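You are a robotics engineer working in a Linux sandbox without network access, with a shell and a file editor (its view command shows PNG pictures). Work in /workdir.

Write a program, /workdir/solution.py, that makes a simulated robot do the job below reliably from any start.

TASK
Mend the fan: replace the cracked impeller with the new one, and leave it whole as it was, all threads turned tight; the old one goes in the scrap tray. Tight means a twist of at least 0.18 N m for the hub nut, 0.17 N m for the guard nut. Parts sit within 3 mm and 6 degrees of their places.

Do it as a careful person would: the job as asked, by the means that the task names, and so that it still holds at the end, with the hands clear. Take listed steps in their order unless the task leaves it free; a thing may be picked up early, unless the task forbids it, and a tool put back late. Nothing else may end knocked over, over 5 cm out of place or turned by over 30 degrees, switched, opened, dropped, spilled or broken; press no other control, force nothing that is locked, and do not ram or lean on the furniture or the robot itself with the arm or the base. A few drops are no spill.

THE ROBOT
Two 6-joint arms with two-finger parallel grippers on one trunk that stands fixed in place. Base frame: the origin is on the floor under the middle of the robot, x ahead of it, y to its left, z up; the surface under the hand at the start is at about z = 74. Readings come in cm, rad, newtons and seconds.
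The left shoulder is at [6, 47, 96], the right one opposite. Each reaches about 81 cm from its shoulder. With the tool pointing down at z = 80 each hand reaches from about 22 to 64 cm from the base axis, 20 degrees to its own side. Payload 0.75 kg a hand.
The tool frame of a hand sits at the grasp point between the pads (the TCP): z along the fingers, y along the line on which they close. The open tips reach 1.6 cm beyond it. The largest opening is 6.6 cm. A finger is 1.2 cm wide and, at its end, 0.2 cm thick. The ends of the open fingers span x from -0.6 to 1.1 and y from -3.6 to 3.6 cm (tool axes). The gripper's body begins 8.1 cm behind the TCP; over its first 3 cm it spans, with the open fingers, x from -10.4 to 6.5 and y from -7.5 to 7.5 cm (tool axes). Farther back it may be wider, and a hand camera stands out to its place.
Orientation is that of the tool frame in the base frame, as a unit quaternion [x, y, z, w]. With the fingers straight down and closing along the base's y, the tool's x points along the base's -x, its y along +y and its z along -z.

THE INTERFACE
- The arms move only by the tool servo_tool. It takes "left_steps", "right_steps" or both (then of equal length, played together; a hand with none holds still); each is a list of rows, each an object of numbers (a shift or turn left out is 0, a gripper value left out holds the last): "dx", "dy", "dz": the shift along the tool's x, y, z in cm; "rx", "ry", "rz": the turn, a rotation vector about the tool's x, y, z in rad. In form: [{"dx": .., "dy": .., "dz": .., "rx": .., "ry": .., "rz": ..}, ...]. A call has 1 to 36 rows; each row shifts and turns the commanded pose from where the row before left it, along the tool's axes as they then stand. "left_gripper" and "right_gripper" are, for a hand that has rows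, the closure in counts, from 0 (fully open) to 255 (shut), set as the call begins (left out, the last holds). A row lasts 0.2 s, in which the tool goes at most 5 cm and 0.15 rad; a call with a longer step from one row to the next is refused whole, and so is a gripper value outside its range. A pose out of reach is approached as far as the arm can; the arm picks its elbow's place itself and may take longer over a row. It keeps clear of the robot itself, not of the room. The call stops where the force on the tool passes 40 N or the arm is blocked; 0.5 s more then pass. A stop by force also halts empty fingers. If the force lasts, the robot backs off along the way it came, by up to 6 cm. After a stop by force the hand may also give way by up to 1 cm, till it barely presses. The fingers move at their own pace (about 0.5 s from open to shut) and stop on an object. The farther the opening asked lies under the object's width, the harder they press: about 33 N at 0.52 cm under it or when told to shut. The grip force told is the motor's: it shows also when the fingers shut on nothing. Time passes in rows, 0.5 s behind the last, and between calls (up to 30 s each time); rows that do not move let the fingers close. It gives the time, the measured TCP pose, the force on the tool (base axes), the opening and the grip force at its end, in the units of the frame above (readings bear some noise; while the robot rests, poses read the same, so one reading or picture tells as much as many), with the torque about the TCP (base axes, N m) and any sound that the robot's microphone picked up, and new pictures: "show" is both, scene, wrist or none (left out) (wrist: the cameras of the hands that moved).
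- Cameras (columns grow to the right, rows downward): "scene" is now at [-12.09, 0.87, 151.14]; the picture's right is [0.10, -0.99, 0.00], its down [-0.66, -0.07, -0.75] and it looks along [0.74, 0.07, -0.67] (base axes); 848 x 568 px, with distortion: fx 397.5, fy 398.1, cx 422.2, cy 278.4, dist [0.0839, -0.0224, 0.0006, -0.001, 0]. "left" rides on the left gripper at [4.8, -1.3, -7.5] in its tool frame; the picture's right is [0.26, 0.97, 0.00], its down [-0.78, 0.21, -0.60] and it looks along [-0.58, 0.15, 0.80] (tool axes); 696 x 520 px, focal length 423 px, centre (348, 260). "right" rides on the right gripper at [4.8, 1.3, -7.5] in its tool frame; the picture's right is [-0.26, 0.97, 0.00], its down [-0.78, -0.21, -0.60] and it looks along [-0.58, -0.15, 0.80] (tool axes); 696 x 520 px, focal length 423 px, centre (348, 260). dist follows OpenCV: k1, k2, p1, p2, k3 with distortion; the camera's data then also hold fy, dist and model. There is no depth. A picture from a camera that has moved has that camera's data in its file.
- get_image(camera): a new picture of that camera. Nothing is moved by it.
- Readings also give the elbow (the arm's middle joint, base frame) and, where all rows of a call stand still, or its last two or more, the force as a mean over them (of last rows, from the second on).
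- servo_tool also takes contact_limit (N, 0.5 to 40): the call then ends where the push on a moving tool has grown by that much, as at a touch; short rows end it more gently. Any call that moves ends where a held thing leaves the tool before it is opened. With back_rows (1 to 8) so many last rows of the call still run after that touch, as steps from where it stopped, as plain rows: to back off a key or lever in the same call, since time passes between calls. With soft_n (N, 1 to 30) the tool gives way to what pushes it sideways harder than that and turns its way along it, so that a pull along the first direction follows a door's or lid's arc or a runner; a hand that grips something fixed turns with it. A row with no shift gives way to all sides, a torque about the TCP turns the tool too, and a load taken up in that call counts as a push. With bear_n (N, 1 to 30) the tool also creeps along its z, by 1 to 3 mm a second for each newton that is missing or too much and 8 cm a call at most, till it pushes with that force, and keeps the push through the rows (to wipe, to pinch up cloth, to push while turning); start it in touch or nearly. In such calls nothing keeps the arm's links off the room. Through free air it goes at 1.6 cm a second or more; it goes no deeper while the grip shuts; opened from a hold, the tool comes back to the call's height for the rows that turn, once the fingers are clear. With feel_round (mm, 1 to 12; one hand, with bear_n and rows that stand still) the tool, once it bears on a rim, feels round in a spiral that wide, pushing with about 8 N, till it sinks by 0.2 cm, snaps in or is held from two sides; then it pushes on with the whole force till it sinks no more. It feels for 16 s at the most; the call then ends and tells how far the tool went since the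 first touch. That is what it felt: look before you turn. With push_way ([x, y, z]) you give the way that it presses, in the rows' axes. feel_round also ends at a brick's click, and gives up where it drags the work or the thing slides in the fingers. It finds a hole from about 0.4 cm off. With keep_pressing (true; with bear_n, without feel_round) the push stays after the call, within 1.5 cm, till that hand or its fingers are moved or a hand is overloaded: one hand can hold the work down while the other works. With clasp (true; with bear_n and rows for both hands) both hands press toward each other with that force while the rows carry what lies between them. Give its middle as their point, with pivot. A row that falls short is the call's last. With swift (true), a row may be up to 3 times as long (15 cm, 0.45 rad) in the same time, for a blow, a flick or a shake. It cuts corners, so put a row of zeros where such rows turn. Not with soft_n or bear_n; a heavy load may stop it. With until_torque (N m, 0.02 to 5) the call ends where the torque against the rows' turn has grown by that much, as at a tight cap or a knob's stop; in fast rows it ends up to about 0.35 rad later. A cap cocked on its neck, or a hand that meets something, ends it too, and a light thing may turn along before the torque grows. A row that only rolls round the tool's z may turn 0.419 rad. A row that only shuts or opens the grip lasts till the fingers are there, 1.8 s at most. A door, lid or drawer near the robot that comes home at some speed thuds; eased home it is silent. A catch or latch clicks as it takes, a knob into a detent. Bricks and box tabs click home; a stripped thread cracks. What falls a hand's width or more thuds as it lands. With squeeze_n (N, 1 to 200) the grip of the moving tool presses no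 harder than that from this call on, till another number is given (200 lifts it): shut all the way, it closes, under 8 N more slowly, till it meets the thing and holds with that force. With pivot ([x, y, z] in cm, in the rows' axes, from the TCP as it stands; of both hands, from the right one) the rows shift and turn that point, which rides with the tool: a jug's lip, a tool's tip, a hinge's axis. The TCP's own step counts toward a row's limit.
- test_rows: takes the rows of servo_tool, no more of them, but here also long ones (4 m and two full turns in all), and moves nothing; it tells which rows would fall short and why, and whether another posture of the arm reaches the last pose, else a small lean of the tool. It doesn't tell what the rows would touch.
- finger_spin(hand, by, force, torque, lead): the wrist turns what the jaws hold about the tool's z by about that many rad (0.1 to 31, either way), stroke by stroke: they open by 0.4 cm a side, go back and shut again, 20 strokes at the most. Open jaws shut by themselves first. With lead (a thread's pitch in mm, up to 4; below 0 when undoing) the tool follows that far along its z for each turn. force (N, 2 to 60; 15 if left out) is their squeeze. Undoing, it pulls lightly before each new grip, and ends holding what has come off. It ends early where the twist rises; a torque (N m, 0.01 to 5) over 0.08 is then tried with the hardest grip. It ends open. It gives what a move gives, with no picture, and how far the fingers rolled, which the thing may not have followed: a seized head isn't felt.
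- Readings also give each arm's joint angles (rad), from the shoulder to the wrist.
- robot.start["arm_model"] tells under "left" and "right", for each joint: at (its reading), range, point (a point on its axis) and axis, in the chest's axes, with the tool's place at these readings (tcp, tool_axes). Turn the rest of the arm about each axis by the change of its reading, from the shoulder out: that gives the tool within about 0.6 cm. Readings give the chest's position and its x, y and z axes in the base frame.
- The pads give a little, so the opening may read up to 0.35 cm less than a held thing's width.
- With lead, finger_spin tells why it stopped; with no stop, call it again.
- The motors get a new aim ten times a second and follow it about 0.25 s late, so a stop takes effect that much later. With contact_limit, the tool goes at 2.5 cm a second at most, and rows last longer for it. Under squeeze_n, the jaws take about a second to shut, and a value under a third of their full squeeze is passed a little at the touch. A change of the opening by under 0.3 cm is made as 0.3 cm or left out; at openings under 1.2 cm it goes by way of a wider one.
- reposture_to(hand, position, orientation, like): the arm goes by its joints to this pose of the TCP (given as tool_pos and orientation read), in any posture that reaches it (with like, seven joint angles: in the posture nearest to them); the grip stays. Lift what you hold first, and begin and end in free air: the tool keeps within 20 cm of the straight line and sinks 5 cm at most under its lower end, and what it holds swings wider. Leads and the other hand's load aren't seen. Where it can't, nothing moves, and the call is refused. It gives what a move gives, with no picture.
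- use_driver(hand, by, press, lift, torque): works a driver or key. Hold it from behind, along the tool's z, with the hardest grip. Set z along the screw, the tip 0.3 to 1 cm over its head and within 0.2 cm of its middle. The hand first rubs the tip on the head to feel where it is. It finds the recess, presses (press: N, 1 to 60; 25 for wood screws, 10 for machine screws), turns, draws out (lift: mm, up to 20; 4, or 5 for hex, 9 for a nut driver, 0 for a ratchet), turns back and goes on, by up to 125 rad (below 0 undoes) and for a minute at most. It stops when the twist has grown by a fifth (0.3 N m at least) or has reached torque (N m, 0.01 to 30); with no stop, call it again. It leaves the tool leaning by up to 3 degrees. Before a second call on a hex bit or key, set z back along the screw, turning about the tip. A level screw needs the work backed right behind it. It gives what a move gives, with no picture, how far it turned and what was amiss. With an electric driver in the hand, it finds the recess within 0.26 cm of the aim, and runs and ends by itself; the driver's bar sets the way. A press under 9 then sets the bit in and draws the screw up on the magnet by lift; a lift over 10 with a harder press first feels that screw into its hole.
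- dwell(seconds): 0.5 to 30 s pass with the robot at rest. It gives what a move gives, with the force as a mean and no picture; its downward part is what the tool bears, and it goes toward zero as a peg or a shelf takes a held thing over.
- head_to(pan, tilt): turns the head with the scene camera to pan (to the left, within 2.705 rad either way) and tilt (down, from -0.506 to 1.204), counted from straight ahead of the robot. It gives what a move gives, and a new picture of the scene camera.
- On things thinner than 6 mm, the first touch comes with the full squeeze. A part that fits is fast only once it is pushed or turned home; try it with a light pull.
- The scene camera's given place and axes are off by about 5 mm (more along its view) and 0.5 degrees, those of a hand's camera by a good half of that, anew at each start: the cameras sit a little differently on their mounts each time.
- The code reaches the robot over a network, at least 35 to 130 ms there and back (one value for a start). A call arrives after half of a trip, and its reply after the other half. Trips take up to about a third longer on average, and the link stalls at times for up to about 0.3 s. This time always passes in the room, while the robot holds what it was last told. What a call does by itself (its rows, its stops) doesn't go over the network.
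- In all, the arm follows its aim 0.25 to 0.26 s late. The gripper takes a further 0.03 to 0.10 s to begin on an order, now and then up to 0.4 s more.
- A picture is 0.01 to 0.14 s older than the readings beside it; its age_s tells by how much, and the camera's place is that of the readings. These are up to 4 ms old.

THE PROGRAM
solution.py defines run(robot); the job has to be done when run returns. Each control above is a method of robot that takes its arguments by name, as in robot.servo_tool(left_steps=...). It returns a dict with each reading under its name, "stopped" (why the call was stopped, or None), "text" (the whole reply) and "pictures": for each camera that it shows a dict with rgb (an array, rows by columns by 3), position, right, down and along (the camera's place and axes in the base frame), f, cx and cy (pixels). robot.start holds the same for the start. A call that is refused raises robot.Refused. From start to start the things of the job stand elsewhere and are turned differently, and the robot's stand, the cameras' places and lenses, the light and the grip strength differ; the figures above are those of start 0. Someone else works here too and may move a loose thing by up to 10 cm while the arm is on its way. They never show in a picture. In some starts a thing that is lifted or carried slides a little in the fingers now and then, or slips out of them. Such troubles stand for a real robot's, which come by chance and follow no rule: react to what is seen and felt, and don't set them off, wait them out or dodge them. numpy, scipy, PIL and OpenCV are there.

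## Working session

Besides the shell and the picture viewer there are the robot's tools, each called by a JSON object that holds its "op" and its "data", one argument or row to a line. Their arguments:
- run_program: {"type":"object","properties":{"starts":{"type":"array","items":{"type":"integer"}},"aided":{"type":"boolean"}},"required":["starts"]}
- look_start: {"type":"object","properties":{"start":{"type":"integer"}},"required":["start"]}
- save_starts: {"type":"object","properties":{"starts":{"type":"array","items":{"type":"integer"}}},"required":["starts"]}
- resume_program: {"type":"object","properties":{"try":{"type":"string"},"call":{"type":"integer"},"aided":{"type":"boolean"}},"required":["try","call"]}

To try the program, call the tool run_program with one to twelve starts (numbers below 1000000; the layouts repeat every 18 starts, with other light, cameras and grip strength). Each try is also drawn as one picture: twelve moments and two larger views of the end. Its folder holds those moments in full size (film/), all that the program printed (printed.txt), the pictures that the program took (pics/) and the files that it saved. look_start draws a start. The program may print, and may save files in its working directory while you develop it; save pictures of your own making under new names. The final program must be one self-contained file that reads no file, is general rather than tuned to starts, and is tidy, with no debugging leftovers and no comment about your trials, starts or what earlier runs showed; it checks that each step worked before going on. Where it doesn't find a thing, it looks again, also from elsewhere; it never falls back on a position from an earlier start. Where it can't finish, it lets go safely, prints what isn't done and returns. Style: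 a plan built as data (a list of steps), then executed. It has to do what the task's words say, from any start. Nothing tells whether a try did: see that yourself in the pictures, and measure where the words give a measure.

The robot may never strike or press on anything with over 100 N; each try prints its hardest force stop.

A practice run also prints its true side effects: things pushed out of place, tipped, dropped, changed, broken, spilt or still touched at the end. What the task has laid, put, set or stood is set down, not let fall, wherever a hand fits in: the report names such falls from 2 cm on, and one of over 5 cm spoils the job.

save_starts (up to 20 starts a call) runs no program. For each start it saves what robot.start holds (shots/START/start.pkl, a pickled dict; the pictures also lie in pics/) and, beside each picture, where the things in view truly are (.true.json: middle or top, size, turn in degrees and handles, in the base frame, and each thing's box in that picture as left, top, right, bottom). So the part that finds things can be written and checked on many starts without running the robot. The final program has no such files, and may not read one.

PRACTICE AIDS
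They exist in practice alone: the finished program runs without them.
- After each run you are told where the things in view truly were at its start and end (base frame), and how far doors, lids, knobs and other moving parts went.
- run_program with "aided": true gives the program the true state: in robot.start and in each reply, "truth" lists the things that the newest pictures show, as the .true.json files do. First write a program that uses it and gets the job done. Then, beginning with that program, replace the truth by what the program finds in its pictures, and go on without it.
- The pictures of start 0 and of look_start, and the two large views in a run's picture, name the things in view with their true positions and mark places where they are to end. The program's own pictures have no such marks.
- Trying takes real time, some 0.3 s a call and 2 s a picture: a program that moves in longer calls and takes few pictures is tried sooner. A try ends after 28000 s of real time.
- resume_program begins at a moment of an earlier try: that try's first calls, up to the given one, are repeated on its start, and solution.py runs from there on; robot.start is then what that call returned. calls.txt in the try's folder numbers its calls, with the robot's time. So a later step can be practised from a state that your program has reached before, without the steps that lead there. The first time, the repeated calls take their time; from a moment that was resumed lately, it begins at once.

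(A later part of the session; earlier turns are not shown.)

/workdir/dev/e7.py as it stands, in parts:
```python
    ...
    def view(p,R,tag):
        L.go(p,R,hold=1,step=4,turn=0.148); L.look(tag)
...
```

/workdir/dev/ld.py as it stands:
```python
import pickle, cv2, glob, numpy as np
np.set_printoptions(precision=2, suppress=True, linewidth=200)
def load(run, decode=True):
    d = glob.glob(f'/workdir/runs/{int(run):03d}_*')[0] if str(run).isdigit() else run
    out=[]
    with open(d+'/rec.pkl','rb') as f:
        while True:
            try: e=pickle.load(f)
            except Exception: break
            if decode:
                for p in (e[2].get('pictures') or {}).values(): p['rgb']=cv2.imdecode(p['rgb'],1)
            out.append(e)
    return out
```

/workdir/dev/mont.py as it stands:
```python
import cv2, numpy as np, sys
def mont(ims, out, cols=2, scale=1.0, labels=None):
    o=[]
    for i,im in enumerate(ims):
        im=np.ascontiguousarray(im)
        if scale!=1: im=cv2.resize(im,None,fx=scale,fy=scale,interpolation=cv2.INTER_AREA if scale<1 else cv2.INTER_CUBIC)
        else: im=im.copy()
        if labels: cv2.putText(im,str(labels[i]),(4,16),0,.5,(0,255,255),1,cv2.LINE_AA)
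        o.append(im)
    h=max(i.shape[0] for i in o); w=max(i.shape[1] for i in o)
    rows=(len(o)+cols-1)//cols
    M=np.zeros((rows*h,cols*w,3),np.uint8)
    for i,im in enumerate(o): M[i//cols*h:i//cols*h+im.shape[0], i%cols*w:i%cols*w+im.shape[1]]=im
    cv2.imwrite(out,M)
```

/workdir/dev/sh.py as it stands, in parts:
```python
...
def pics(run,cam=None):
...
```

View /workdir/v/a.png

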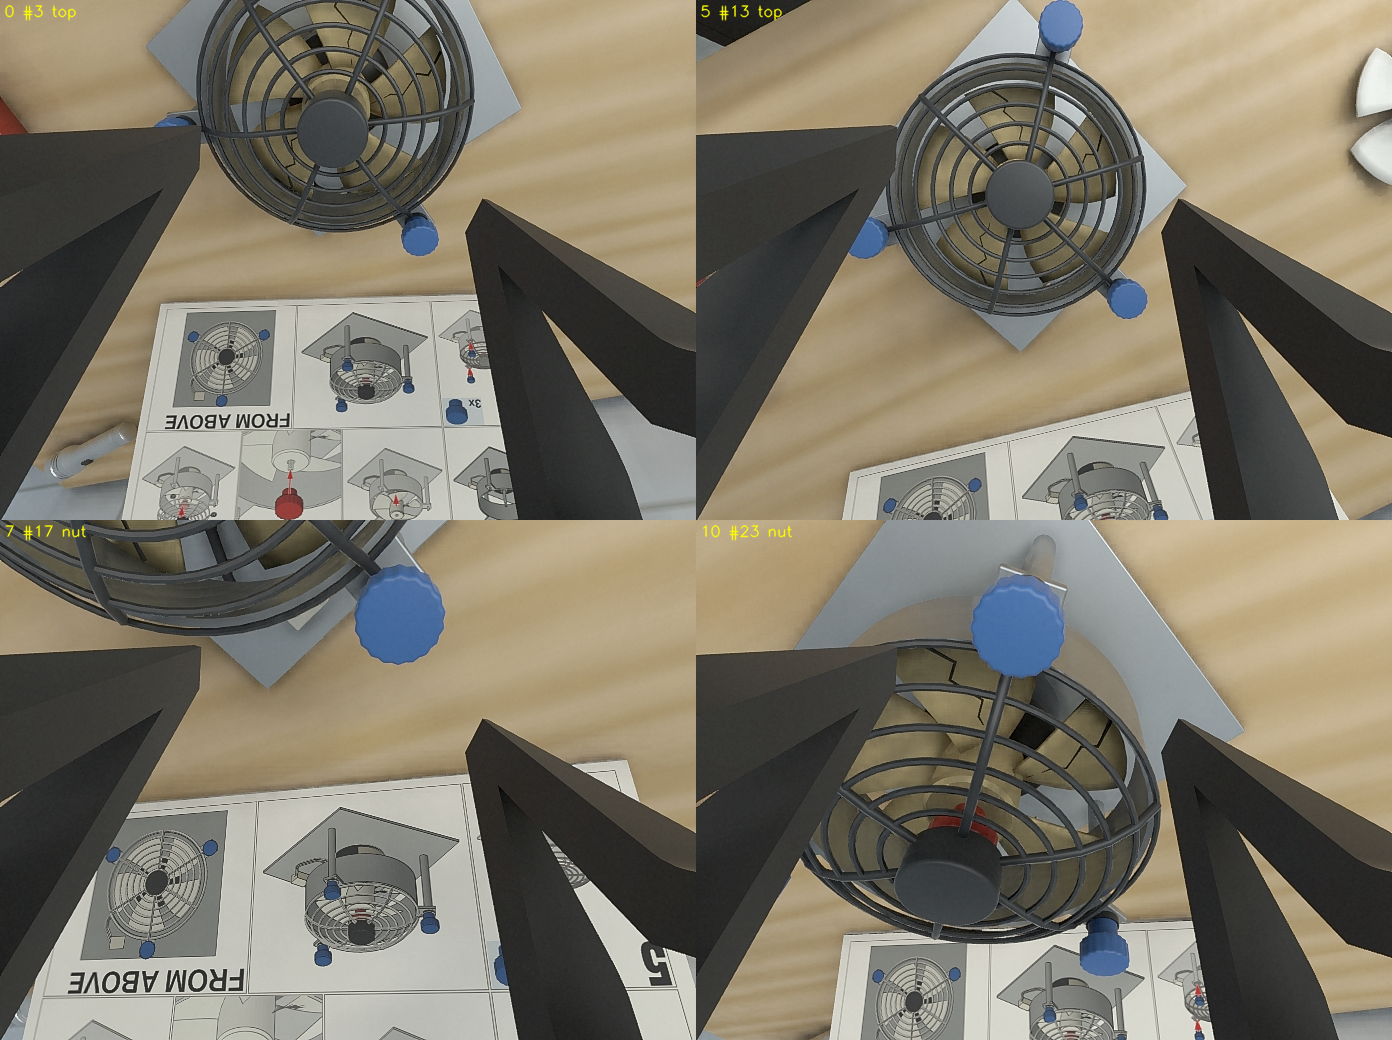

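```bash
cd /workdir && cat dev/e3.py dev/a1.py dev/a2.py; python3 dev/a2.py 2>&1 | head -70
```

```text
def run(robot):
    robot=Recorder(robot)
    L, Rr = Arm(robot,'left'), Arm(robot,'right')
    L.show=lambda t:None
    rng=np.random.default_rng(0)
    Rr.go([30,-35,105], down(0))
    for base,yaw in (([40,18,97],-0.7),([35,55,90],0.2),([50,30,97],-0.4)):
        base=np.array(base,float)
        for k in range(22):
            s=[3,3,0.6,0.6,0.25][k%5]
            p=(base if s==3 else L.cp)+rng.uniform(-s,s,3)
            R=Rot.from_rotvec(rng.uniform(-1,1,3)*0.02*s).as_matrix()@(down(yaw) if s==3 else L.cR)
            L.go(p,R); robot.note('cmd',L.cp,L.cR)
            L.go(p,R,hold=1); robot.note('cmd',L.cp,L.cR)
            if k%7==0:
                for d in (1,3,10):
                    L.take(robot.dwell(seconds=d)); robot.note('cmd',L.cp,L.cR)
import sys; sys.path.insert(0,'/workdir/dev')
from ld import *; from kin0 import *
for run in ('runs/004_start3','runs/004_start6'):
    E=load(run,False); K=Kin(E[0][2]['arm_model']['left']); prev=None;pq=None;res=[]
    for i,(n,kw,r) in enumerate(E):
        if n=='note':
            rr=E[i-1][2]; q=np.array(rr['left_joint angles'])[J]
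            p,R,_=K.fk(q); res.append(p-rr['left_tool_pos'])
            qc=K.ik(kw[1],kw[2],q)
            if prev is not None and (i<75 or (run[-1]=='6' and 130<i<165)):
                np.set_printoptions(precision=0,formatter={'float':lambda x:'%5.0f'%x})
                print(E[i-1][0][:5],'dcmd',(qc-prev)*1e3,'dq',(q-pq)*1e3,'lag',(qc-q)*1e3) if (run[-1]=='3' or i>130) else None
            prev=qc;pq=q
    np.set_printoptions(precision=3,formatter=None);print(np.mean(res,0),np.std(res,0))
import sys; sys.path.insert(0,'/workdir/dev')
from ld import *; from kin0 import *
import os
for run in ('runs/004_start3','runs/004_start6'):
    E=load(run,False); K=Kin(E[0][2]['arm_model']['left']); rows=[];k=0
    print(E[0][2]['left_orientation'],E[0][2]['left_joint angles'],E[0][2]['arm_model']['left']['at'])
    for i,(n,kw,r) in enumerate(E):
        if n=='note' and E[i-1][0]=='servo_tool':
            rr=E[i-1][2]; q=np.array(rr['left_joint angles'])[J]
            k+=1
            if k%2==0: rows.append((q,K.ik(kw[1],kw[2],q)))
    q=np.array([r[0] for r in rows]);c=np.array([r[1] for r in rows]);dq=np.diff(q,axis=0)*1e3;lag=(c-q)[1:]*1e3
    for b in range(3):
        sl=slice(max(0,b*22-1),b*22+21)
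        print('base',b,q[b*22+3])
        for j in range(6):
            up=lag[sl,j][dq[sl,j]>6];dn=lag[sl,j][dq[sl,j]<-6]
            print('  j',j,'mid %.1f half %.1f'%((np.median(up)+np.median(dn))/2,(np.median(up)-np.median(dn))/2),np.round(up).astype(int),np.round(dn).astype(int))
[0.002, 1.0, 0.008, -0.006] [0.86, 0.03, 0.0, 1.347, 0.0, 1.785, 0.857] [0.8608, 0.02897, 0.00017, 1.34792, -0.00052, 1.7853, 0.85696]
base 0 [ 0.68  0.37  1.35  0.    1.48 -0.07]
  j 0 mid 1.1 half 3.0 [6 6 2 1] [-2  1  0 -5 -5 -1]
  j 1 mid -6.3 half 10.1 [ 5  4  8 -4 -3] [-21 -17 -17 -11 -14 -16 -15]
  j 2 mid -0.4 half 5.8 [ 8 -2  3  2  5  7  7] [ -4 -10  -8 -10   3  -2]
  j 3 mid -2.2 half 0.9 [-2  1  0 -1 -6 -5 -1] [-7 -5 -1 -5 -1 -1]
  j 4 mid -1.9 half 0.8 [-8 -2  8  4 -1  1  1 -2 -3] [-7 -2 -8 -1 -1 -4]
  j 5 mid 1.2 half 5.4 [ 7 11  0] [-10  -6  -2  -7   0  -5  -3  -1]
base 1 [-0.22  0.07  2.1  -0.01  1.03 -0.05]
  j 0 mid 1.4 half 3.8 [ 7  5 -1  1  6] [ 2 -7 -9 -9 -2 -3  0 -1]
  j 1 mid -6.9 half 6.7 [-1  3  1 -9 -1  4] [  1 -18 -21 -15 -12 -10]
  j 2 mid -2.0 half 6.7 [ 0  5 -5  7  9  4  6  3] [ -9 -11 -11  -7  -8  -7 -12]
  j 3 mid -19.1 half 1.3 [-22 -17 -21 -18 -17] [-20 -20 -21 -24 -22 -20 -19]
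  j 4 mid -1.6 half 1.9 [ -7   2   1   4   5   0  -4 -10] [ -3 -11  -8  -6   0  -1  -4  -3]
  j 5 mid 8.4 half 4.5 [15 11  9 12 16 13  5 15 15] [15  0 -2  1  9  6]
base 2 [ 0.32  0.52  1.16 -0.02  1.52 -0.01]
  j 0 mid 2.7 half 4.1 [ 7  7  3 10  3] [ 2 -4 -4 -4 -1  3  0]
  j 1 mid -15.0 half 13.2 [-1  1 -2 -9 -2 -8  3] [-28 -23 -29]
  j 2 mid 6.4 half 5.8 [18 10 14 12  6] [  5  -2   3  15  -3 -12   1  11   2   0 -14 -16]
  j 3 mid -8.8 half 1.3 [-8 -7 -4 -9] [-13 -11 -10 -10  -9 -10 -11]
  j 4 mid -4.5 half -0.0 [-13  -3  -9 -17  -6   3  -9 -14   1  -3   4   2] [ -8  -4 -13  -3  -4]
  j 5 mid 0.7 half 6.9 [-2  9  7 14  4  9] [-5 -7 -6 -2 -6]
[0.002, 1.0, 0.008, -0.006] [0.871, 0.098, 0.0, 1.429, 0.0, 1.635, 0.867] [0.87074, 0.09774, 0.00017, 1.4296, 0.0, 1.63502, 0.86691]
base 0 [ 0.68  0.37  1.35  0.01  1.47 -0.08]
  j 0 mid 1.4 half 4.8 [4 6 6 7] [ 0 -5 -3 -3  0 -3 -3]
  j 1 mid -6.7 half 10.0 [3 8 2 3 3] [-18 -17 -15 -17 -17 -15 -12]
  j 2 mid -0.5 half 5.3 [11  3  2  6  6  6  4  3] [ -5 -10  -6  -6  -7  -5]
  j 3 mid -5.4 half 2.2 [-2 -4 -1 -5 -3] [-10  -7  -8  -9  -4  -4]
  j 4 mid 0.1 half 0.6 [-1  2  3 -2 -2  1  2] [-3 -5  3  0  0  2 -7]
  j 5 mid 2.1 half 6.5 [9 9 4] [ 1 -8 -4 -9 -1  0 -5 -8 -3]
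base 1 [-0.22  0.07  2.1  -0.01  1.02 -0.05]
  j 0 mid 0.6 half 5.7 [9 7 4 6 6] [-8 -5 -4 -5 -4 -1 -5 -6]
  j 1 mid -7.6 half 8.2 [-1 -2  1  1  1  3] [  2 -15 -16 -22 -17]
  j 2 mid -4.6 half 6.4 [-2  6 -2  3  1  9  4 -1] [-11  -7 -10 -11 -12 -11 -16]
  j 3 mid -20.5 half 1.5 [-18 -22 -21 -19 -18 -19] [-21 -25 -23 -27 -22 -21 -21]
  j 4 mid 0.8 half 1.5 [-1  6 -1  2 -1  1  3  7  4] [ 3  0 -5 -1  5 -5 -2  0 -4 -1]
  j 5 mid 10.7 half 5.4 [20 13 24 15 13 16 17 15 18] [ 5  1  5 10  9 12  5  4]
base 2 [ 0.32  0.51  1.18 -0.01  1.51 -0.02]
  j 0 mid 2.6 half 4.3 [ 7  5  4  8 10] [ 2 -3 -3 -4  1  1 -2]
  j 1 mid -11.2 half 12.0 [ 4  5  2 -1  1  6 -1 -4 -2] [-23 -23 -21]
  j 2 mid 3.5 half 6.3 [10 10  8 16] [ -7 -10  -6  -4  -2   2  -2 -12   1   3  -3]
  j 3 mid -10.9 half 2.1 [-11  -9  -8  -4 -12  -9  -9] [-13 -13 -10 -14 -12 -14]
  j 4 mid -5.8 half 1.1 [ -4   0  -5  -5  -3  -8 -10  -9  -2  -4 -10  -3] [ -5  -7 -11   1 -11]
  j 5 mid 4.1 half 4.5 [-1 10  9 10  6  9] [ 1 -2  0 -1  3]
```

```bash
cd /workdir && python3 dev/top.py >/dev/null; python3 - <<'E'
import json,numpy as np
for s in range(18):
    t=json.load(open(f'shots/{s}/pics/000_scene.true.json'))['things']
    g=lambda n:[x for x in t if x['name']==n][0]
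    f,i,tr,l=g('fan frame'),g('new impeller'),g('scrap tray'),g('leaflet')
    D=lambda x:round(float(np.hypot(x['centre'][0]-6,x['centre'][1]-47)),1)
    print(s,'fan',f['centre'][:2],f['yaw'],D(f),'far',max(D(x) for x in t if x['name']=='guard nut'),'imp',i['centre'][:2],D(i),'d',round(np.hypot(*np.subtract(i['centre'],f['centre'])[:2]),1),'tray',tr['centre'][:2],tr['yaw'],'leaf',l['centre'][:2],l['yaw'],[x['name'] for x in t if x['name'] not in('fan frame','new impeller','scrap tray','leaflet','guard nut','hub nut','fan guard','cracked impeller','fan scrap')])
E
```

```text
Traceback (most recent call last):
  File "<stdin>", line 5, in <module>
  File "<stdin>", line 4, in <lambda>
IndexError: list index out of range
```

View /workdir/v/a.png

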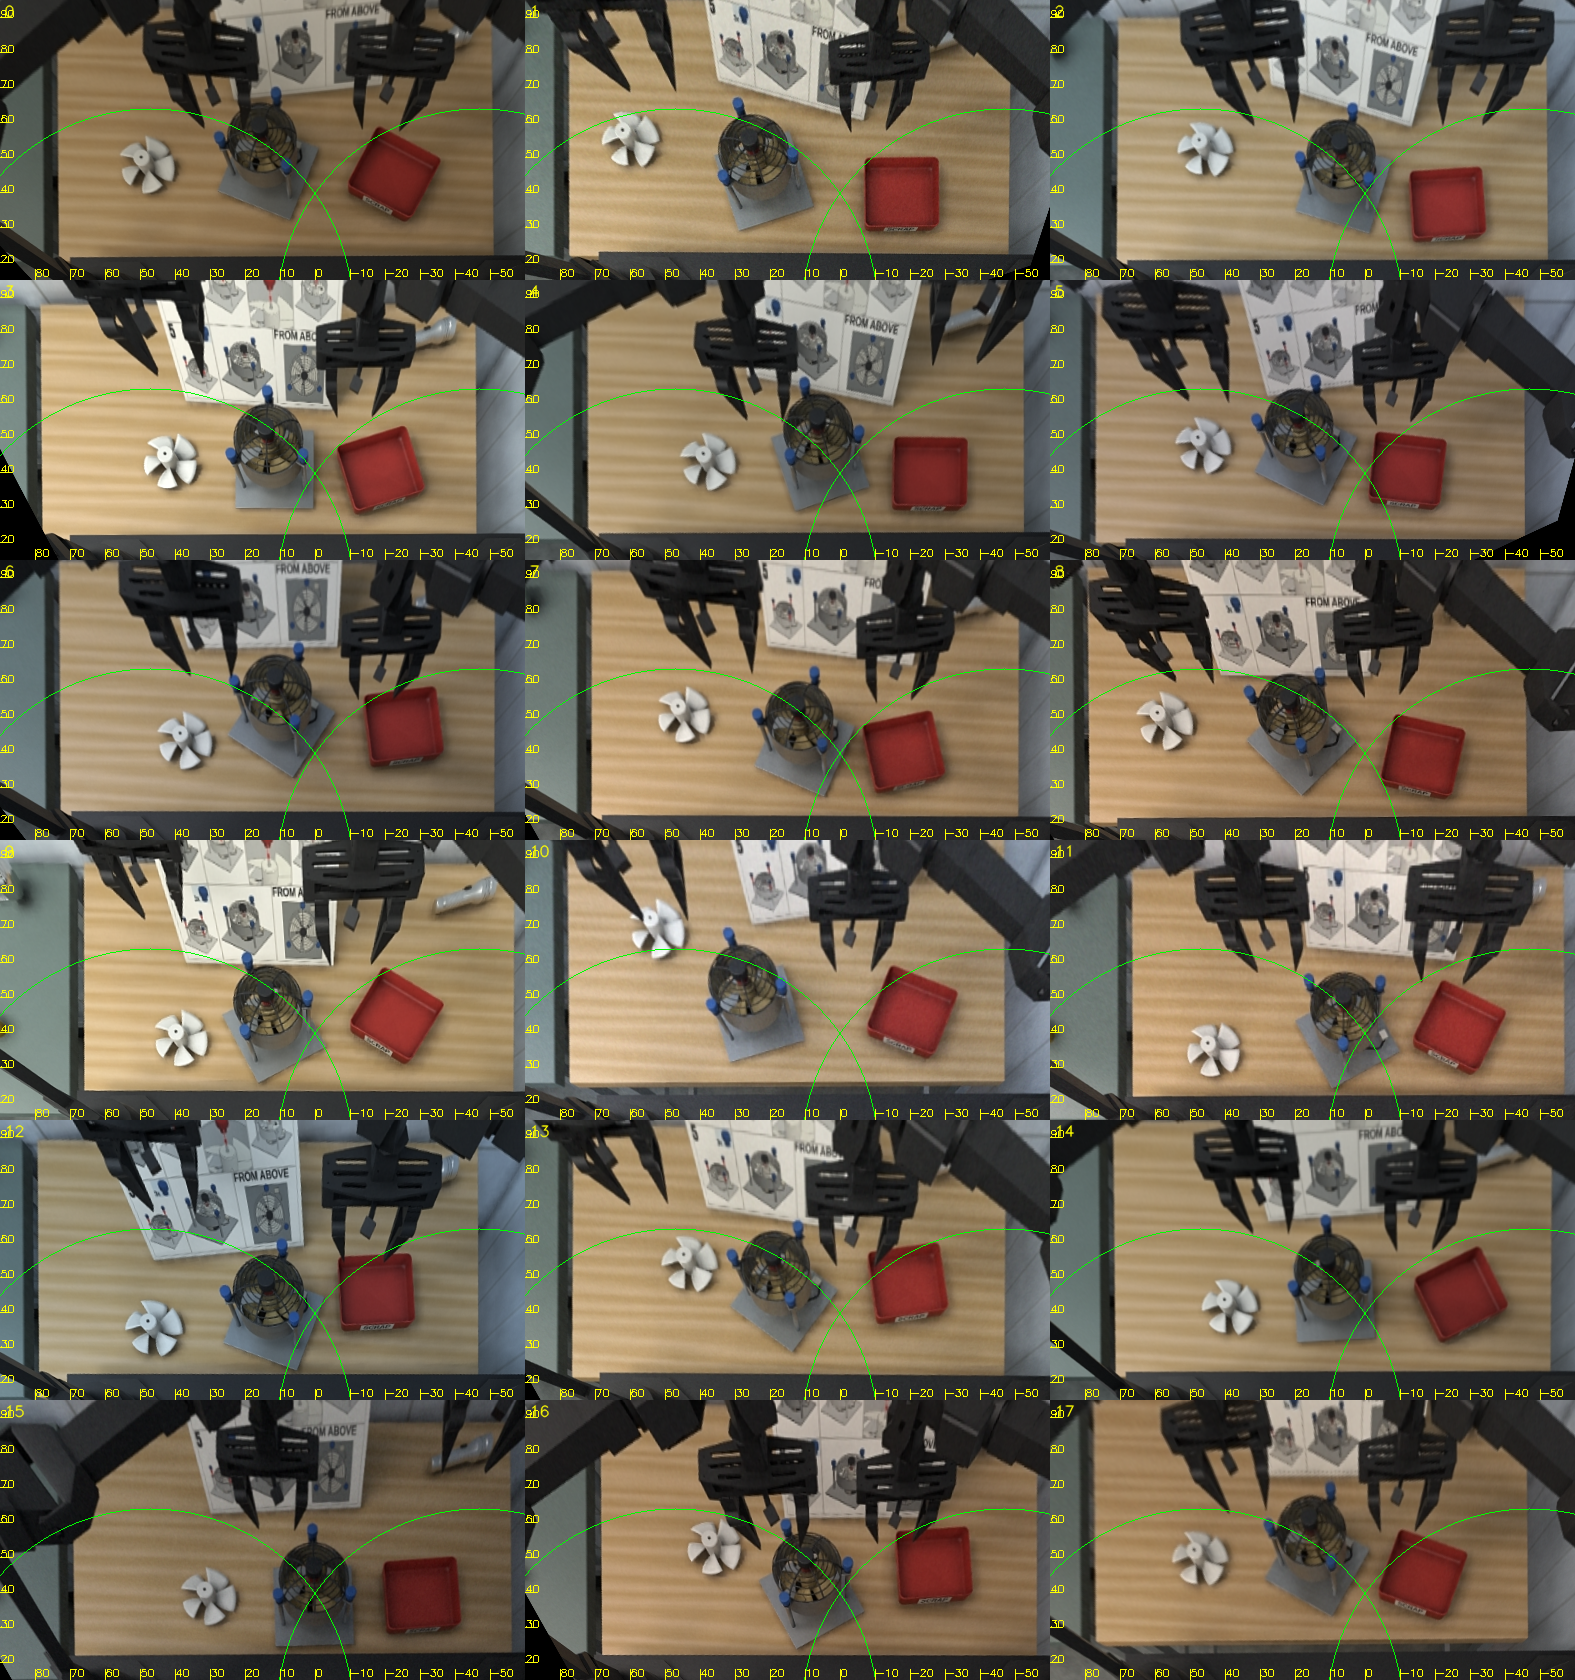

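```bash
mkdir -p /workdir/src && cd /workdir && cat > src/p1_geometry.py <<'E'
from collections import namedtuple

import cv2
import numpy as np
from scipy import ndimage
from scipy.spatial.transform import Rotation

TABLE = 74.0
UP = np.array([0.0, 0.0, 1.0])


# ---------------------------------------------------------------- geometry

def pose(p=(0, 0, 0), turn=(0, 0, 0)):
    """A 4 x 4 pose from a place and a rotation vector or matrix."""
    T = np.eye(4)
    turn = np.asarray(turn, float)
    T[:3, :3] = (Rotation.from_matrix(turn) if turn.ndim == 2 else Rotation.from_rotvec(turn)).as_matrix()
    T[:3, 3] = p
    return T


def spin(angle):
    return pose(turn=(0, 0, angle))


def lifted(T, dz):
    return pose((0, 0, dz)) @ T


def apply(T, points):
    return np.asarray(points, float) @ T[:3, :3].T + T[:3, 3]


def rotvec(R):
    return Rotation.from_matrix(R[:3, :3]).as_rotvec()


def difference(A, B):
    """Shift and turn, in the base's axes, that lead from pose B to pose A."""
    return np.r_[A[:3, 3] - B[:3, 3], rotvec(A[:3, :3] @ B[:3, :3].T)]


def nudged(T, step):
    return pose(T[:3, 3] + step[:3], pose(turn=step[3:])[:3, :3] @ T[:3, :3])


def heading(T):
    return np.arctan2(T[1, 0], T[0, 0])


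def wrap(angle, period=2 * np.pi):
    return (angle + period / 2) % period - period / 2


def length(v):
    return float(np.linalg.norm(v))


inverse = np.linalg.inv
DOWNWARD = pose(turn=(np.pi, 0, 0))      # a tool that points down, its x along the x of the thing


E
cat > src/p2_vision.py <<'E'
# ---------------------------------------------------------------- fitting outlines to pictures

# Points along an outline: place, tangent, outward direction, the radius of a wire (0 for an edge),
# what tells the inside from the outside, and a weight.
Outline = namedtuple("Outline", "points tangents outward radius kind weight")
ANY, BLUE, RED, WHITE, DARK = range(5)


def outline(points, tangents, outward=None, radius=0.0, kind=ANY, weight=1.0):
    ones = np.ones(len(points))
    outward = np.zeros(3) if outward is None else outward
    return Outline(points, tangents * ones[:, None], outward * ones[:, None], radius * ones,
                   (kind * ones).astype(int), weight * ones)


def joined(parts):
    return Outline(*(np.concatenate(field) for field in zip(*parts)))


def only(edges, keep):
    return Outline(*(field[keep] for field in edges))


def placed(T, edges):
    R = T[:3, :3]
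    return edges._replace(points=apply(T, edges.points), tangents=edges.tangents @ R.T, outward=edges.outward @ R.T)


def circle(r, z, count=40, **how):
    a = (np.arange(count) + 0.5) * 2 * np.pi / count
    out = np.c_[np.cos(a), np.sin(a), 0 * a]
    return outline(r * out + z * UP, np.cross(UP, out), out, **how)


def line(a, b, count, **how):
    a, b = np.array(a, float), np.array(b, float)
    return outline(a + (b - a) * ((np.arange(count) + 0.5) / count)[:, None], (b - a) / length(b - a), **how)


def drum(eye, r, bottom, top, count=40, **how):
    """The silhouette of an upright cylinder's two rims, seen from above."""
    rim = circle(r, top, count, **how)
    rim.points[rim.outward @ eye > r, 2] = bottom
    return rim


def behind(eye, points, r, bottom, top, centre=(0, 0)):
    """Which points an upright cylinder hides from the eye."""
    hidden = np.zeros(len(points), bool)
    for z in np.linspace(bottom, top, 7):
        along = (z - points[:, 2]) / (eye[2] - points[:, 2])
        crossing = points + (eye - points) * along[:, None]
        hidden |= (along > 1e-3) & (np.linalg.norm(crossing[:, :2] - centre, axis=1) < r)
    return hidden


class View:
    """A pinhole picture with its camera's pose, and a mask of what is not to be looked at."""

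    def __init__(self, picture, camera):
        self.camera, self.f, self.rgb = camera, picture["f"], picture["rgb"]
        self.centre = np.array([picture["cx"], picture["cy"]]) - 0.5
        tone = cv2.GaussianBlur(np.sqrt(self.rgb.astype(np.float32) + 4), (0, 0), 0.8)
        r, g, b = cv2.split(tone)
        total = r + g + b
        self.tone = tone
        self.insides = cv2.merge([30 * (b - r) / total, 45 * (r - g) / total, 0.5 * b + 15 * (b - r) / total, -total / 3])
        self.masked = np.zeros(tone.shape[:2], np.uint8)
        self.masked[:4] = self.masked[-4:] = self.masked[:, :4] = self.masked[:, -4:] = 1

    def local(self, points):
        return (points - self.camera[:3, 3]) @ self.camera[:3, :3]

    def project(self, points):
        d = self.local(points)
        return self.centre + self.f * d[..., :2] / np.maximum(d[..., 2:], 0.5)

    def on_plane(self, pixels, z):
        rays = np.c_[(np.atleast_2d(pixels) - self.centre) / self.f, np.ones(len(np.atleast_2d(pixels)))] @ self.camera[:3, :3].T
        return self.camera[:3, 3] + rays * ((z - self.camera[2, 3]) / rays[:, 2:])

    def mask(self, pixels, margin=6):
        hull = cv2.convexHull(np.round(pixels).astype(np.int32))
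        cv2.fillConvexPoly(self.masked, hull, 1)
        cv2.polylines(self.masked, [hull], True, 1, 2 * margin)

    def sees(self, points):
        x, y = np.clip(np.round(self.project(points)).astype(int), 0, np.array(self.masked.shape[::-1]) - 1).T
        return (self.masked[y, x] == 0) & (self.local(points)[:, 2] > 2)

    def trace(self, shape, T, clip=True):
        """The outline of a shape at pose T, with its pixels, their outward normals and the wires' half widths."""
        edges = placed(T, shape(apply(inverse(T), self.camera[:3, 3])))
        edges = only(edges, self.sees(edges.points) if clip else self.local(edges.points)[:, 2] > 2)
        pixels = self.project(edges.points)
        along = self.project(edges.points + 0.01 * edges.tangents) - pixels
        normals = along[:, ::-1] * [1, -1] / (np.linalg.norm(along, axis=1)[:, None] + 1e-9)
        normals[((self.project(edges.points + 0.01 * edges.outward) - pixels) * normals).sum(1) < 0] *= -1
        return edges, pixels, normals, edges.radius * self.f / self.local(edges.points)[:, 2]

    def profiles(self, shape, T, reach):
        """How much the picture looks like the outline at each offset across it, from 0 to 1."""
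        edges, pixels, normals, half = self.trace(shape, T)
        if not len(pixels):
            return edges, normals, np.zeros(3), np.zeros((0, 3))
        pad = 2 * int(half.max()) + 4
        steps = np.arange(-2 * reach - pad, 2 * reach + pad + 1) / 2
        beside = (normals[:, ::-1] * [1, -1])[:, None, None] * np.array([-1.5, 0, 1.5])[:, None]
        grid = (pixels[:, None, None] + normals[:, None, None] * steps[:, None, None] + beside).astype(np.float32)
        grid = grid.reshape(len(pixels), -1, 2)

        def slope(image):
            values = cv2.remap(image, grid, None, cv2.INTER_LINEAR, borderMode=cv2.BORDER_REPLICATE)
            return np.gradient(values.reshape(len(pixels), len(steps), 3, -1).mean(2), axis=1)

        rows = np.arange(len(pixels))
        signed = -slope(self.insides)[rows, :, np.maximum(edges.kind - 1, 0)]
        strength = np.where(edges.kind[:, None] == ANY, np.linalg.norm(slope(self.tone), axis=2), np.maximum(signed, 0))
        index = np.arange(pad, len(steps) - pad)
        sides = [ndimage.map_coordinates(strength, np.broadcast_arrays(rows[:, None], index + side * 2 * half[:, None]), order=1)
                 for side in (-1, 1)]
        strength = np.sqrt(sides[0] * sides[1])
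        return edges, normals, steps[index], strength / (strength + 0.2)

    def match(self, shape, T, reach):
        """For each point of the outline: the offset to the picture's edge, its weight, and its slope by the pose."""
        edges, normals, steps, strength = self.profiles(shape, T, reach + 1)
        rows = np.arange(len(normals))
        best = (strength * np.exp(-0.25 * (steps / reach) ** 2))[:, 1:-1].argmax(1) + 1
        before, peak, after = (strength[rows, best + k] for k in (-1, 0, 1))
        offset = steps[best] + 0.25 * np.clip((before - after) / np.minimum(before - 2 * peak + after, -1e-9), -2, 2)
        d = self.local(edges.points)
        pull = np.c_[normals, -(normals * d[:, :2]).sum(1) / d[:, 2]] * (self.f / d[:, 2:]) @ self.camera[:3, :3].T
        return offset, np.clip(2.5 * peak - 0.4, 0, 1), edges.weight, np.c_[pull, np.cross(edges.points - T[:3, 3], pull)]


Fit = namedtuple("Fit", "pose support count")


def refine(views, shape, T, spread, reaches=(8, 6, 4, 3, 2, 2), prior=None):
    """Pulls a pose onto the pictures' edges; spread is the doubt in its six parts (cm and rad, base axes)."""
    prior = T if prior is None else prior
    doubt = 1 / np.square(spread)
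    for reach in reaches:
        offset, clear, weight, slope = (np.concatenate(x) for x in zip(*(v.match(shape, T, reach) for v in views)))
        step, known = np.zeros(6), difference(T, prior)
        for scale in (0.6 * reach, 0.4 * reach, 0.25 * reach, 0.25 * reach):
            w = clear * weight / (1 + ((offset - slope @ step) / scale) ** 2) / max(1, reach / 3)
            step = np.linalg.solve(slope.T @ (slope * w[:, None]) + np.diag(doubt), slope.T @ (w * offset) - doubt * known)
        T = nudged(T, step)
    agree = clear * (np.abs(offset - slope @ step) < 1.2)
    return Fit(T, float((agree * weight).sum() / (weight.sum() + 1e-9)), len(offset))


def search(view, shape, guesses, reach, keep=3):
    """The best few of some guessed poses, each slid across the picture by up to reach pixels."""
    blur = 1.5
    slopes = [np.concatenate([cv2.Sobel(cv2.GaussianBlur(image, (0, 0), blur), -1, *order) / 8
                              for image in (view.tone.mean(2, keepdims=True).repeat(2, 2), view.insides)], axis=2)[..., 1:]
              for order in ((1, 0), (0, 1))]
    shifts = np.stack(np.meshgrid(*[np.arange(-reach, reach + 1, 3)] * 2), -1)
    limit = np.array(view.masked.shape[::-1]) - 1
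    found = []
    for T in guesses:
        edges, pixels, normals, half = view.trace(shape, T, clip=False)
        near = np.all((pixels > -reach) & (pixels < limit + reach), axis=1)
        sign = np.where(np.arange(len(half)) % 2, 1, -1)
        pixels = pixels + normals * (sign * np.where(half > 0, np.maximum(half, blur), 0))[:, None]
        edges, pixels, normals = only(edges, near), pixels[near], normals[near]
        x, y = np.moveaxis(np.clip(np.round(pixels).astype(int) + shifts[:, :, None], 0, limit), -1, 0)
        slope = slopes[0][y, x, edges.kind] * normals[:, 0] + slopes[1][y, x, edges.kind] * normals[:, 1]
        strength = np.where(edges.kind == ANY, np.abs(slope), np.maximum(-slope, 0))
        score = ((strength / (strength + 0.15) - 0.2) * (view.masked[y, x] == 0)) @ edges.weight
        peaks = np.argwhere(score == ndimage.maximum_filter(score, 5))
        for i, j in sorted(peaks, key=lambda ij: -score[tuple(ij)])[:keep]:
            middle = edges.points.mean(0) if len(pixels) else T[:3, 3]
            there = view.on_plane(view.project(middle) + shifts[i, j], middle[2])[0]
            found.append((score[i, j], pose(there - middle) @ T))
    return [T for _, T in sorted(found, key=lambda f: -f[0])[:keep]]


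def locate(view, shape, guess, spread, reach=30, turns=(0,), lifts=(0,)):
    """Finds a shape near a guessed pose: a coarse search, then the refinement that the edges bear out best."""
    guesses = [lifted(guess, dz) @ spin(a) for a in turns for dz in lifts]
    fits = [refine([view], shape, T, spread) for T in [guess] + search(view, shape, guesses, reach)]
    return max(fits, key=lambda fit: (fit.support - 0.2) * fit.count)


# ---------------------------------------------------------------- the hand's fingers and camera

FINGER_TIP = 1.755


def finger_edges(opening):
    """For each finger: the two corners of its tip, and the directions in which its edges run back."""
    for side in (-1, 1):
        y = side * (opening / 2 - 0.01)
        yield (np.array([0.727, y, FINGER_TIP]), np.array([-0.251, y, FINGER_TIP]), np.array([0, side * 0.213, 0]),
               np.array([0.207, side * 0.419, -1]), np.array([-0.343, side * 0.092, -1]))


def fingers(opening):
    parts = []
    for front, back, thickness, outer, rear in finger_edges(opening):
        parts += [line(front, back, 16), line(back + 0.1 * rear, back + 2 * rear, 25),
                  line(front + thickness + 0.1 * outer, front + thickness + 2 * outer, 25)]
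    return lambda eye: joined(parts)


def mask_fingers(view, tool, opening):
    for front, back, thickness, outer, rear in finger_edges(opening):
        tips = view.project(apply(tool, [front + thickness, back, front]))
        farther = view.project(apply(tool, [front + thickness + outer, back + rear]))
        view.mask(np.r_[tips, tips[:2] + 40 * (farther - tips[:2])])


E
cat > src/p3_shapes.py <<'E'
# ---------------------------------------------------------------- the parts, each upright on its own foot (cm)

class D:
    post_r = 9.9
    plate, plate_top = 11.0, 0.6
    nut_r, nut_head, nut_top, nut_seat = 1.225, 1.1, 2.15, 10.6
    ring_r = [2.98, 4.10, 5.18, 6.27, 7.41, 8.43]
    ring_z = [12.95, 12.85, 12.81, 12.48, 11.85, 10.68]
    wire, spoke = 0.09, 0.14
    spoke_z = [12.95, 12.85, 12.81, 12.48, 11.85, 10.68]
    knob_r, knob_foot, knob_top = 1.95, 13.2, 14.35


def post(k, z=0.0):
    return spin(k * 2 * np.pi / 3) @ pose((D.post_r, 0, z))


def mounted(T, shape):
    back = inverse(T)
    return lambda eye: placed(T, shape(apply(back, eye)))


def together(*shapes):
    return lambda eye: joined([shape(eye) for shape in shapes])


def guard_nut(eye):
    return drum(eye, D.nut_r, D.nut_head, D.nut_top, 36, kind=BLUE, weight=2.0)


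def plate(eye):
    sides = []
    for k in range(4):
        side = placed(spin(k * np.pi / 2), line((D.plate, -D.plate, D.plate_top), (D.plate, D.plate, D.plate_top), 36,
                                                outward=np.array([1, 0, 0]), kind=BLUE))
        if side.outward[0] @ eye > D.plate:
            side.points[:, 2] = 0
        sides.append(side)
    edges = joined(sides)
    return only(edges, ~behind(eye, edges.points, 8.8, 5, 11.5))


def guard(eye):
    """The guard, in the frame of the fan that it sits on."""
    parts = [circle(r, z, int(10 * r), radius=D.wire) for r, z in zip(D.ring_r, D.ring_z)]
    bends = np.c_[D.ring_r, np.zeros(6), D.spoke_z]
    spoke = joined([line(a + 0.25 * (b - a), a + 0.75 * (b - a), 3, radius=D.spoke) for a, b in zip(bends, bends[1:])])
    wires = joined(parts + [placed(spin(k * np.pi / 3), spoke) for k in range(6)])
    wires = only(wires, ~behind(eye, wires.points, D.knob_r + 0.2, D.knob_foot, D.knob_top))
    return joined([wires, drum(eye, D.knob_r, D.knob_foot, D.knob_top, 40)])


def closed_fan(nuts):
    return together(plate, guard, *(mounted(post(k, D.nut_seat), guard_nut) for k in nuts))


E
cat > dev/lab.py <<'E'
import sys,time,pickle,json; sys.path.insert(0,'/workdir/dev')
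from sh import pics,load,mont
import glob
for _f in sorted(glob.glob('/workdir/src/p[1-4]*.py')): exec(open(_f).read())
np.set_printoptions(precision=2,suppress=True,linewidth=200)
def campose(p): return pose(p['position'],np.stack([p['right'],p['down'],p['along']],1))
def draw(v,items,k=1,g=0.7,crop=None):
    im=cv2.resize((255*(v.rgb[:,:,::-1]/255.)**g).astype(np.uint8),None,fx=k,fy=k,interpolation=cv2.INTER_CUBIC)
    for n,(shape,T) in enumerate(items):
        for u in v.trace(shape,T)[1]: cv2.circle(im,tuple(np.round(((u+.5)*k-.5)*8).astype(int)),7,[(0,255,0),(0,255,255),(255,0,255)][n%3],-1,cv2.LINE_AA,3)
    if crop: im=im[int(crop[0]*k):int(crop[1]*k),int(crop[2]*k):int(crop[3]*k)]
    return im
def show6(d): return '%s %s'%(d[:3],np.degrees(d[3:]).round(1))
def bundle(jobs,keys,reaches,spread=(2,2,2,.2,.2,.2),verbose=True):
    """jobs: list of [views, shape, T]; keys: names in D or (name,index)"""
    def bump(k,d):
        if isinstance(k,tuple): getattr(D,k[0])[k[1]]+=d
        else: setattr(D,k,getattr(D,k)+d)
    nk=len(keys)
    for reach in reaches:
        H=np.zeros((nk+6*len(jobs),)*2);b=np.zeros(len(H))
        for i,(views,shape,T) in enumerate(jobs):
          for v in views:
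            off,cl,wt,S=v.match(shape,T,reach);e,u,n,_=v.trace(shape,T);Jk=[]
            for k in keys:
                bump(k,1e-6);u2=v.trace(shape,T)[1];bump(k,-1e-6)
                Jk.append(((u2-u)*n).sum(1)/1e-6 if len(u2)==len(u) else 0*off)
            Jm=np.c_[np.array(Jk).T,S];w=cl*wt/(1+(off/(0.35*reach))**2);ix=np.r_[:nk,nk+6*i:nk+6*i+6]
            H[np.ix_(ix,ix)]+=Jm.T@(Jm*w[:,None]);b[ix]+=Jm.T@(w*off)
        reg=np.r_[np.ones(nk)*20,np.tile(1/np.square(spread),len(jobs))]
        x=np.linalg.solve(H+np.diag(reg),b)
        for k,d in zip(keys,x): bump(k,d)
        for i,j in enumerate(jobs): j[2]=nudged(j[2],x[nk+6*i:nk+6*i+6])
    if verbose:
        for k in dict.fromkeys(k[0] if isinstance(k,tuple) else k for k in keys): print(k,np.round(getattr(D,k),3).tolist())
E
cat > dev/t1.py <<'E'
from lab import *
jobs=[];ims=[]
for s in (1,8,9,12):
    E=load(f'runs/008_start{s}',False); W={};n=0
    for nm,kw,r in E:
        if nm not in('note','start'): n+=1
        if 'left_opening' in r: last=(r['left_opening'],pose(r['left_tool_pos'],Rotation.from_quat(r['left_orientation']).as_matrix()))
        W[n]=last
    P=pics(f'runs/008_start{s}','left');err=np.eye(4)
    fr=[t for t in E[0][2]['truth'] if t['name']=='fan frame'][0];T0=pose(np.r_[fr['centre'][:2],74],(0,0,np.radians(fr['yaw']+90)));g=T0
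    for i,p in enumerate(P[:16]):
        v=View(p,campose(p));mask_fingers(v,W[p['n']][1],W[p['n']][0]);t=time.time()
        f=locate(v,closed_fan((0,1,2)),g,(1,1,1,.06,.06,.1),45,(-.08,0,.08) if i==0 else (0,),(-1,0,1) if i==0 else (0,))
        if f.support>0.5: g=f.pose
        c=pose((0,0,12));print(s,i,p['tag'],'%.2f %d %.1fs'%(f.support,f.count,time.time()-t),show6(difference(f.pose@c,T0@c)))
        if f.support>0.5: jobs.append([[v],closed_fan((0,1,2)),f.pose])
        if i in(0,10): ims.append(draw(v,[(closed_fan((0,1,2)),f.pose)],0.7))
mont(ims,'v/a.png',3)
keys=['nut_r','nut_head','plate_top','knob_r','knob_foot','knob_top']+[(k,i) for k in('ring_r','ring_z','spoke_z') for i in range(6)]
bundle(jobs,keys,(6,5,4,4,3,3,3,2,2,2))
print(np.array([refine(*j,(1,1,1,.06,.06,.1),(2,2)).support for j in jobs]))
E
python3 dev/t1.py
```

```text
1 0 top 0.85 505 0.4s [ 0.04 -0.3   0.01] [ 0.8 -1.1 -2. ]
1 1 top 0.86 496 0.2s [ 0.3  -0.43 -0.02] [ 0.6 -0.7 -2.1]
1 2 top 0.83 471 0.2s [ 0.46 -0.27 -0.1 ] [ 0.6 -0.6 -1.9]
1 3 top 0.91 388 0.2s [ 0.18 -0.27 -0.11] [ 0.6 -1.1 -2.1]
1 4 top 0.88 417 0.2s [ 0.13 -0.04 -0.05] [ 0.5 -1.5 -2. ]
1 5 top 0.92 581 0.3s [-0.07 -0.32 -0.11] [ 0.3 -0.9 -2. ]
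1 6 top 0.79 311 0.2s [-0.12 -0.3   0.1 ] [ 0.8 -1.3 -2.5]
1 7 nut 0.87 135 0.1s [-0.31  0.08 -0.21] [ 0.6 -1.5 -2.2]
1 8 nut 0.79 179 0.1s [ 0.05 -0.07 -0.26] [ 1.9 -0.5 -1.9]
1 9 nut 0.89 129 0.1s [-0.3   0.09 -0.2 ] [ 0.6 -1.5 -2.2]
1 10 nut 0.77 478 0.3s [-0.44 -0.46  0.12] [ 0.6 -1.4 -2.5]
1 11 nut 0.74 152 0.1s [-0.11 -0.53 -0.05] [ 0.3 -0.  -2.1]
1 12 nut 0.79 478 0.3s [-0.46 -0.45  0.11] [ 0.6 -1.4 -2.6]
1 13 nut 0.73 193 0.2s [ 0.07 -0.45 -0.09] [-0.1 -0.2 -2.3]
1 14 nut 0.81 477 0.3s [ 0.32 -0.55  0.12] [ 0.1 -1.  -2.4]
1 15 nut 0.75 187 0.1s [ 0.15 -0.41  0.11] [ 0.2 -1.4 -2.9]
8 0 top 0.83 478 0.4s [-0.93  0.4   0.21] [-0.2  3.5  1.9]
8 1 top 0.86 479 0.2s [-0.77  0.56  0.23] [0.4 3.4 1.9]
8 2 top 0.81 536 0.2s [-0.77  0.68  0.41] [0.2 3.7 1.5]
8 3 top 0.87 381 0.2s [-0.82  0.38  0.38] [0.1 3.1 1.8]
8 4 top 0.90 400 0.2s [-0.99  0.52  0.42] [-0.1  3.3  1.5]
8 5 top 0.88 572 0.2s [-0.85  0.48  0.57] [-0.1  2.9  1.3]
8 6 top 0.84 273 0.2s [-0.45  0.41  0.49] [0.1 3.7 2. ]
8 7 nut 0.98 23 0.1s [-0.5   0.67  0.82] [1.1 3.5 0.2]
8 8 nut 0.77 140 0.1s [-0.34  0.53  0.49] [-0.1  2.9  1.5]
8 9 nut 0.99 24 0.1s [-0.68  0.5   0.62] [0.5 2.3 1.9]
8 10 nut 0.76 127 0.1s [-0.11  0.15  0.92] [-1.   3.3  1.9]
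8 11 nut 0.78 134 0.1s [ 0.19 -0.05  0.8 ] [-0.6  3.1  2.3]
8 12 nut 0.81 132 0.1s [-0.04  0.07  0.85] [-0.9  3.2  1.6]
8 13 nut 0.36 254 0.2s [-1.79  1.75  0.92] [0.1 4.8 2.8]
8 14 nut 0.68 442 0.2s [-0.12  0.71  0.1 ] [-0.6  3.4  2.2]
8 15 nut 0.76 291 0.2s [-0.28  0.88 -0.09] [0.2 3.4 2.2]
9 0 top 0.82 458 0.4s [-0.47 -0.51  0.23] [-2.   2.3  0.1]
9 1 top 0.78 456 0.2s [-0.9  -0.46  0.2 ] [-2.4  2.5 -0.2]
9 2 top 0.79 477 0.2s [-0.92 -0.68  0.06] [-2.   2.3 -0.3]
9 3 top 0.85 363 0.2s [-0.62 -0.35  0.2 ] [-2.1  2.1 -0.3]
9 4 top 0.93 430 0.2s [-0.28 -0.67  0.2 ] [-2.   1.6 -0. ]
9 5 top 0.88 556 0.3s [-0.27 -0.46  0.08] [-1.8  2.  -0.9]
9 6 top 0.75 290 0.2s [ 0.07 -0.16  0.51] [-1.5  2.1  0.7]
9 7 nut 0.97 66 0.1s [ 0.13 -0.28  0.33] [-2.3  0.8  1.2]
9 8 nut 0.77 111 0.1s [-0.13  0.06  0.51] [-2.6  1.6  0.6]
9 9 nut 0.95 60 0.1s [ 0.14 -0.3   0.3 ] [-2.5  0.8  1.3]
9 10 nut 0.74 410 0.3s [0.45 0.   0.48] [-1.9  1.3  1.2]
9 11 nut 0.74 277 0.2s [0.01 0.17 0.32] [-1.9  1.2  1.2]
9 12 nut 0.75 415 0.2s [0.41 0.01 0.47] [-1.9  1.2  1.3]
9 13 nut 0.78 130 0.1s [-0.05 -0.02  0.03] [-1.9  1.4  0.2]
9 14 nut 0.79 370 0.2s [-0.39  0.11 -0.24] [-2.3  1.9  0.4]
9 15 nut 0.78 126 0.1s [-0.05 -0.04  0.05] [-1.9  1.4  0.1]
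12 0 top 0.79 464 0.4s [-1.01 -0.9   0.32] [-2.3  1.  -1.5]
12 1 top 0.76 429 0.2s [-0.99 -1.09  0.14] [-2.   1.7 -1.5]
12 2 top 0.78 490 0.2s [-0.73 -1.17  0.28] [-2.7  1.6 -2.1]
12 3 top 0.83 395 0.2s [-0.93 -0.88  0.27] [-2.1  1.2 -1.5]
12 4 top 0.81 433 0.2s [-0.69 -0.79  0.29] [-2.6  1.2 -1.7]
12 5 top 0.85 579 0.3s [-0.74 -0.88  0.22] [-2.8  1.6 -2.2]
12 6 top 0.71 280 0.2s [-0.41 -0.35  0.51] [-1.7  1.2 -0.5]
12 7 nut 0.95 25 0.1s [-0.31 -0.04  0.23] [-2.3 -0.3 -1.5]
12 8 nut 0.70 147 0.1s [-0.29 -0.23  0.04] [-0.7 -0.3 -1.6]
12 9 nut 0.95 25 0.1s [-0.3  -0.02  0.17] [-2.4 -0.3 -1.8]
12 10 nut 0.77 255 0.2s [-0.38 -0.15  0.59] [-2.2 -0.3 -0.5]
12 11 nut 0.73 164 0.1s [-0.45 -0.36  0.8 ] [-3.2  0.8 -0.2]
12 12 nut 0.76 256 0.2s [-0.4  -0.19  0.64] [-2.  -0.  -0.1]
12 13 nut 0.72 202 0.2s [-0.58 -0.41  0.23] [-2.3  1.2 -0.8]
12 14 nut 0.74 546 0.3s [-0.65 -0.7   0.18] [-2.3  1.4 -0.6]
12 15 nut 0.62 206 0.2s [-0.47 -0.55  0.11] [-2.2  0.9 -1. ]
nut_r 1.221
nut_head 1.053
plate_top 0.716
knob_r 1.966
knob_foot 12.628
knob_top 14.384
ring_r [2.979, 4.079, 5.169, 6.275, 7.413, 8.42]
ring_z [12.943, 12.902, 12.846, 12.496, 11.903, 10.681]
spoke_z [12.912, 12.898, 12.841, 12.465, 11.903, 10.667]
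[0.85 0.87 0.84 0.9  0.91 0.91 0.77 0.86 0.82 0.84 0.84 0.77 0.84 0.79 0.82 0.77 0.86 0.84 0.82 0.88 0.9  0.88 0.8  0.99 0.74 0.99 0.77 0.77 0.76 0.78 0.77 0.81 0.8  0.79 0.88 0.92 0.89 0.73 0.96
 0.7  0.94 0.75 0.73 0.76 0.8  0.79 0.81 0.8  0.77 0.77 0.85 0.83 0.86 0.7  0.95 0.72 0.95 0.74 0.73 0.76 0.8  0.74 0.7 ]
```

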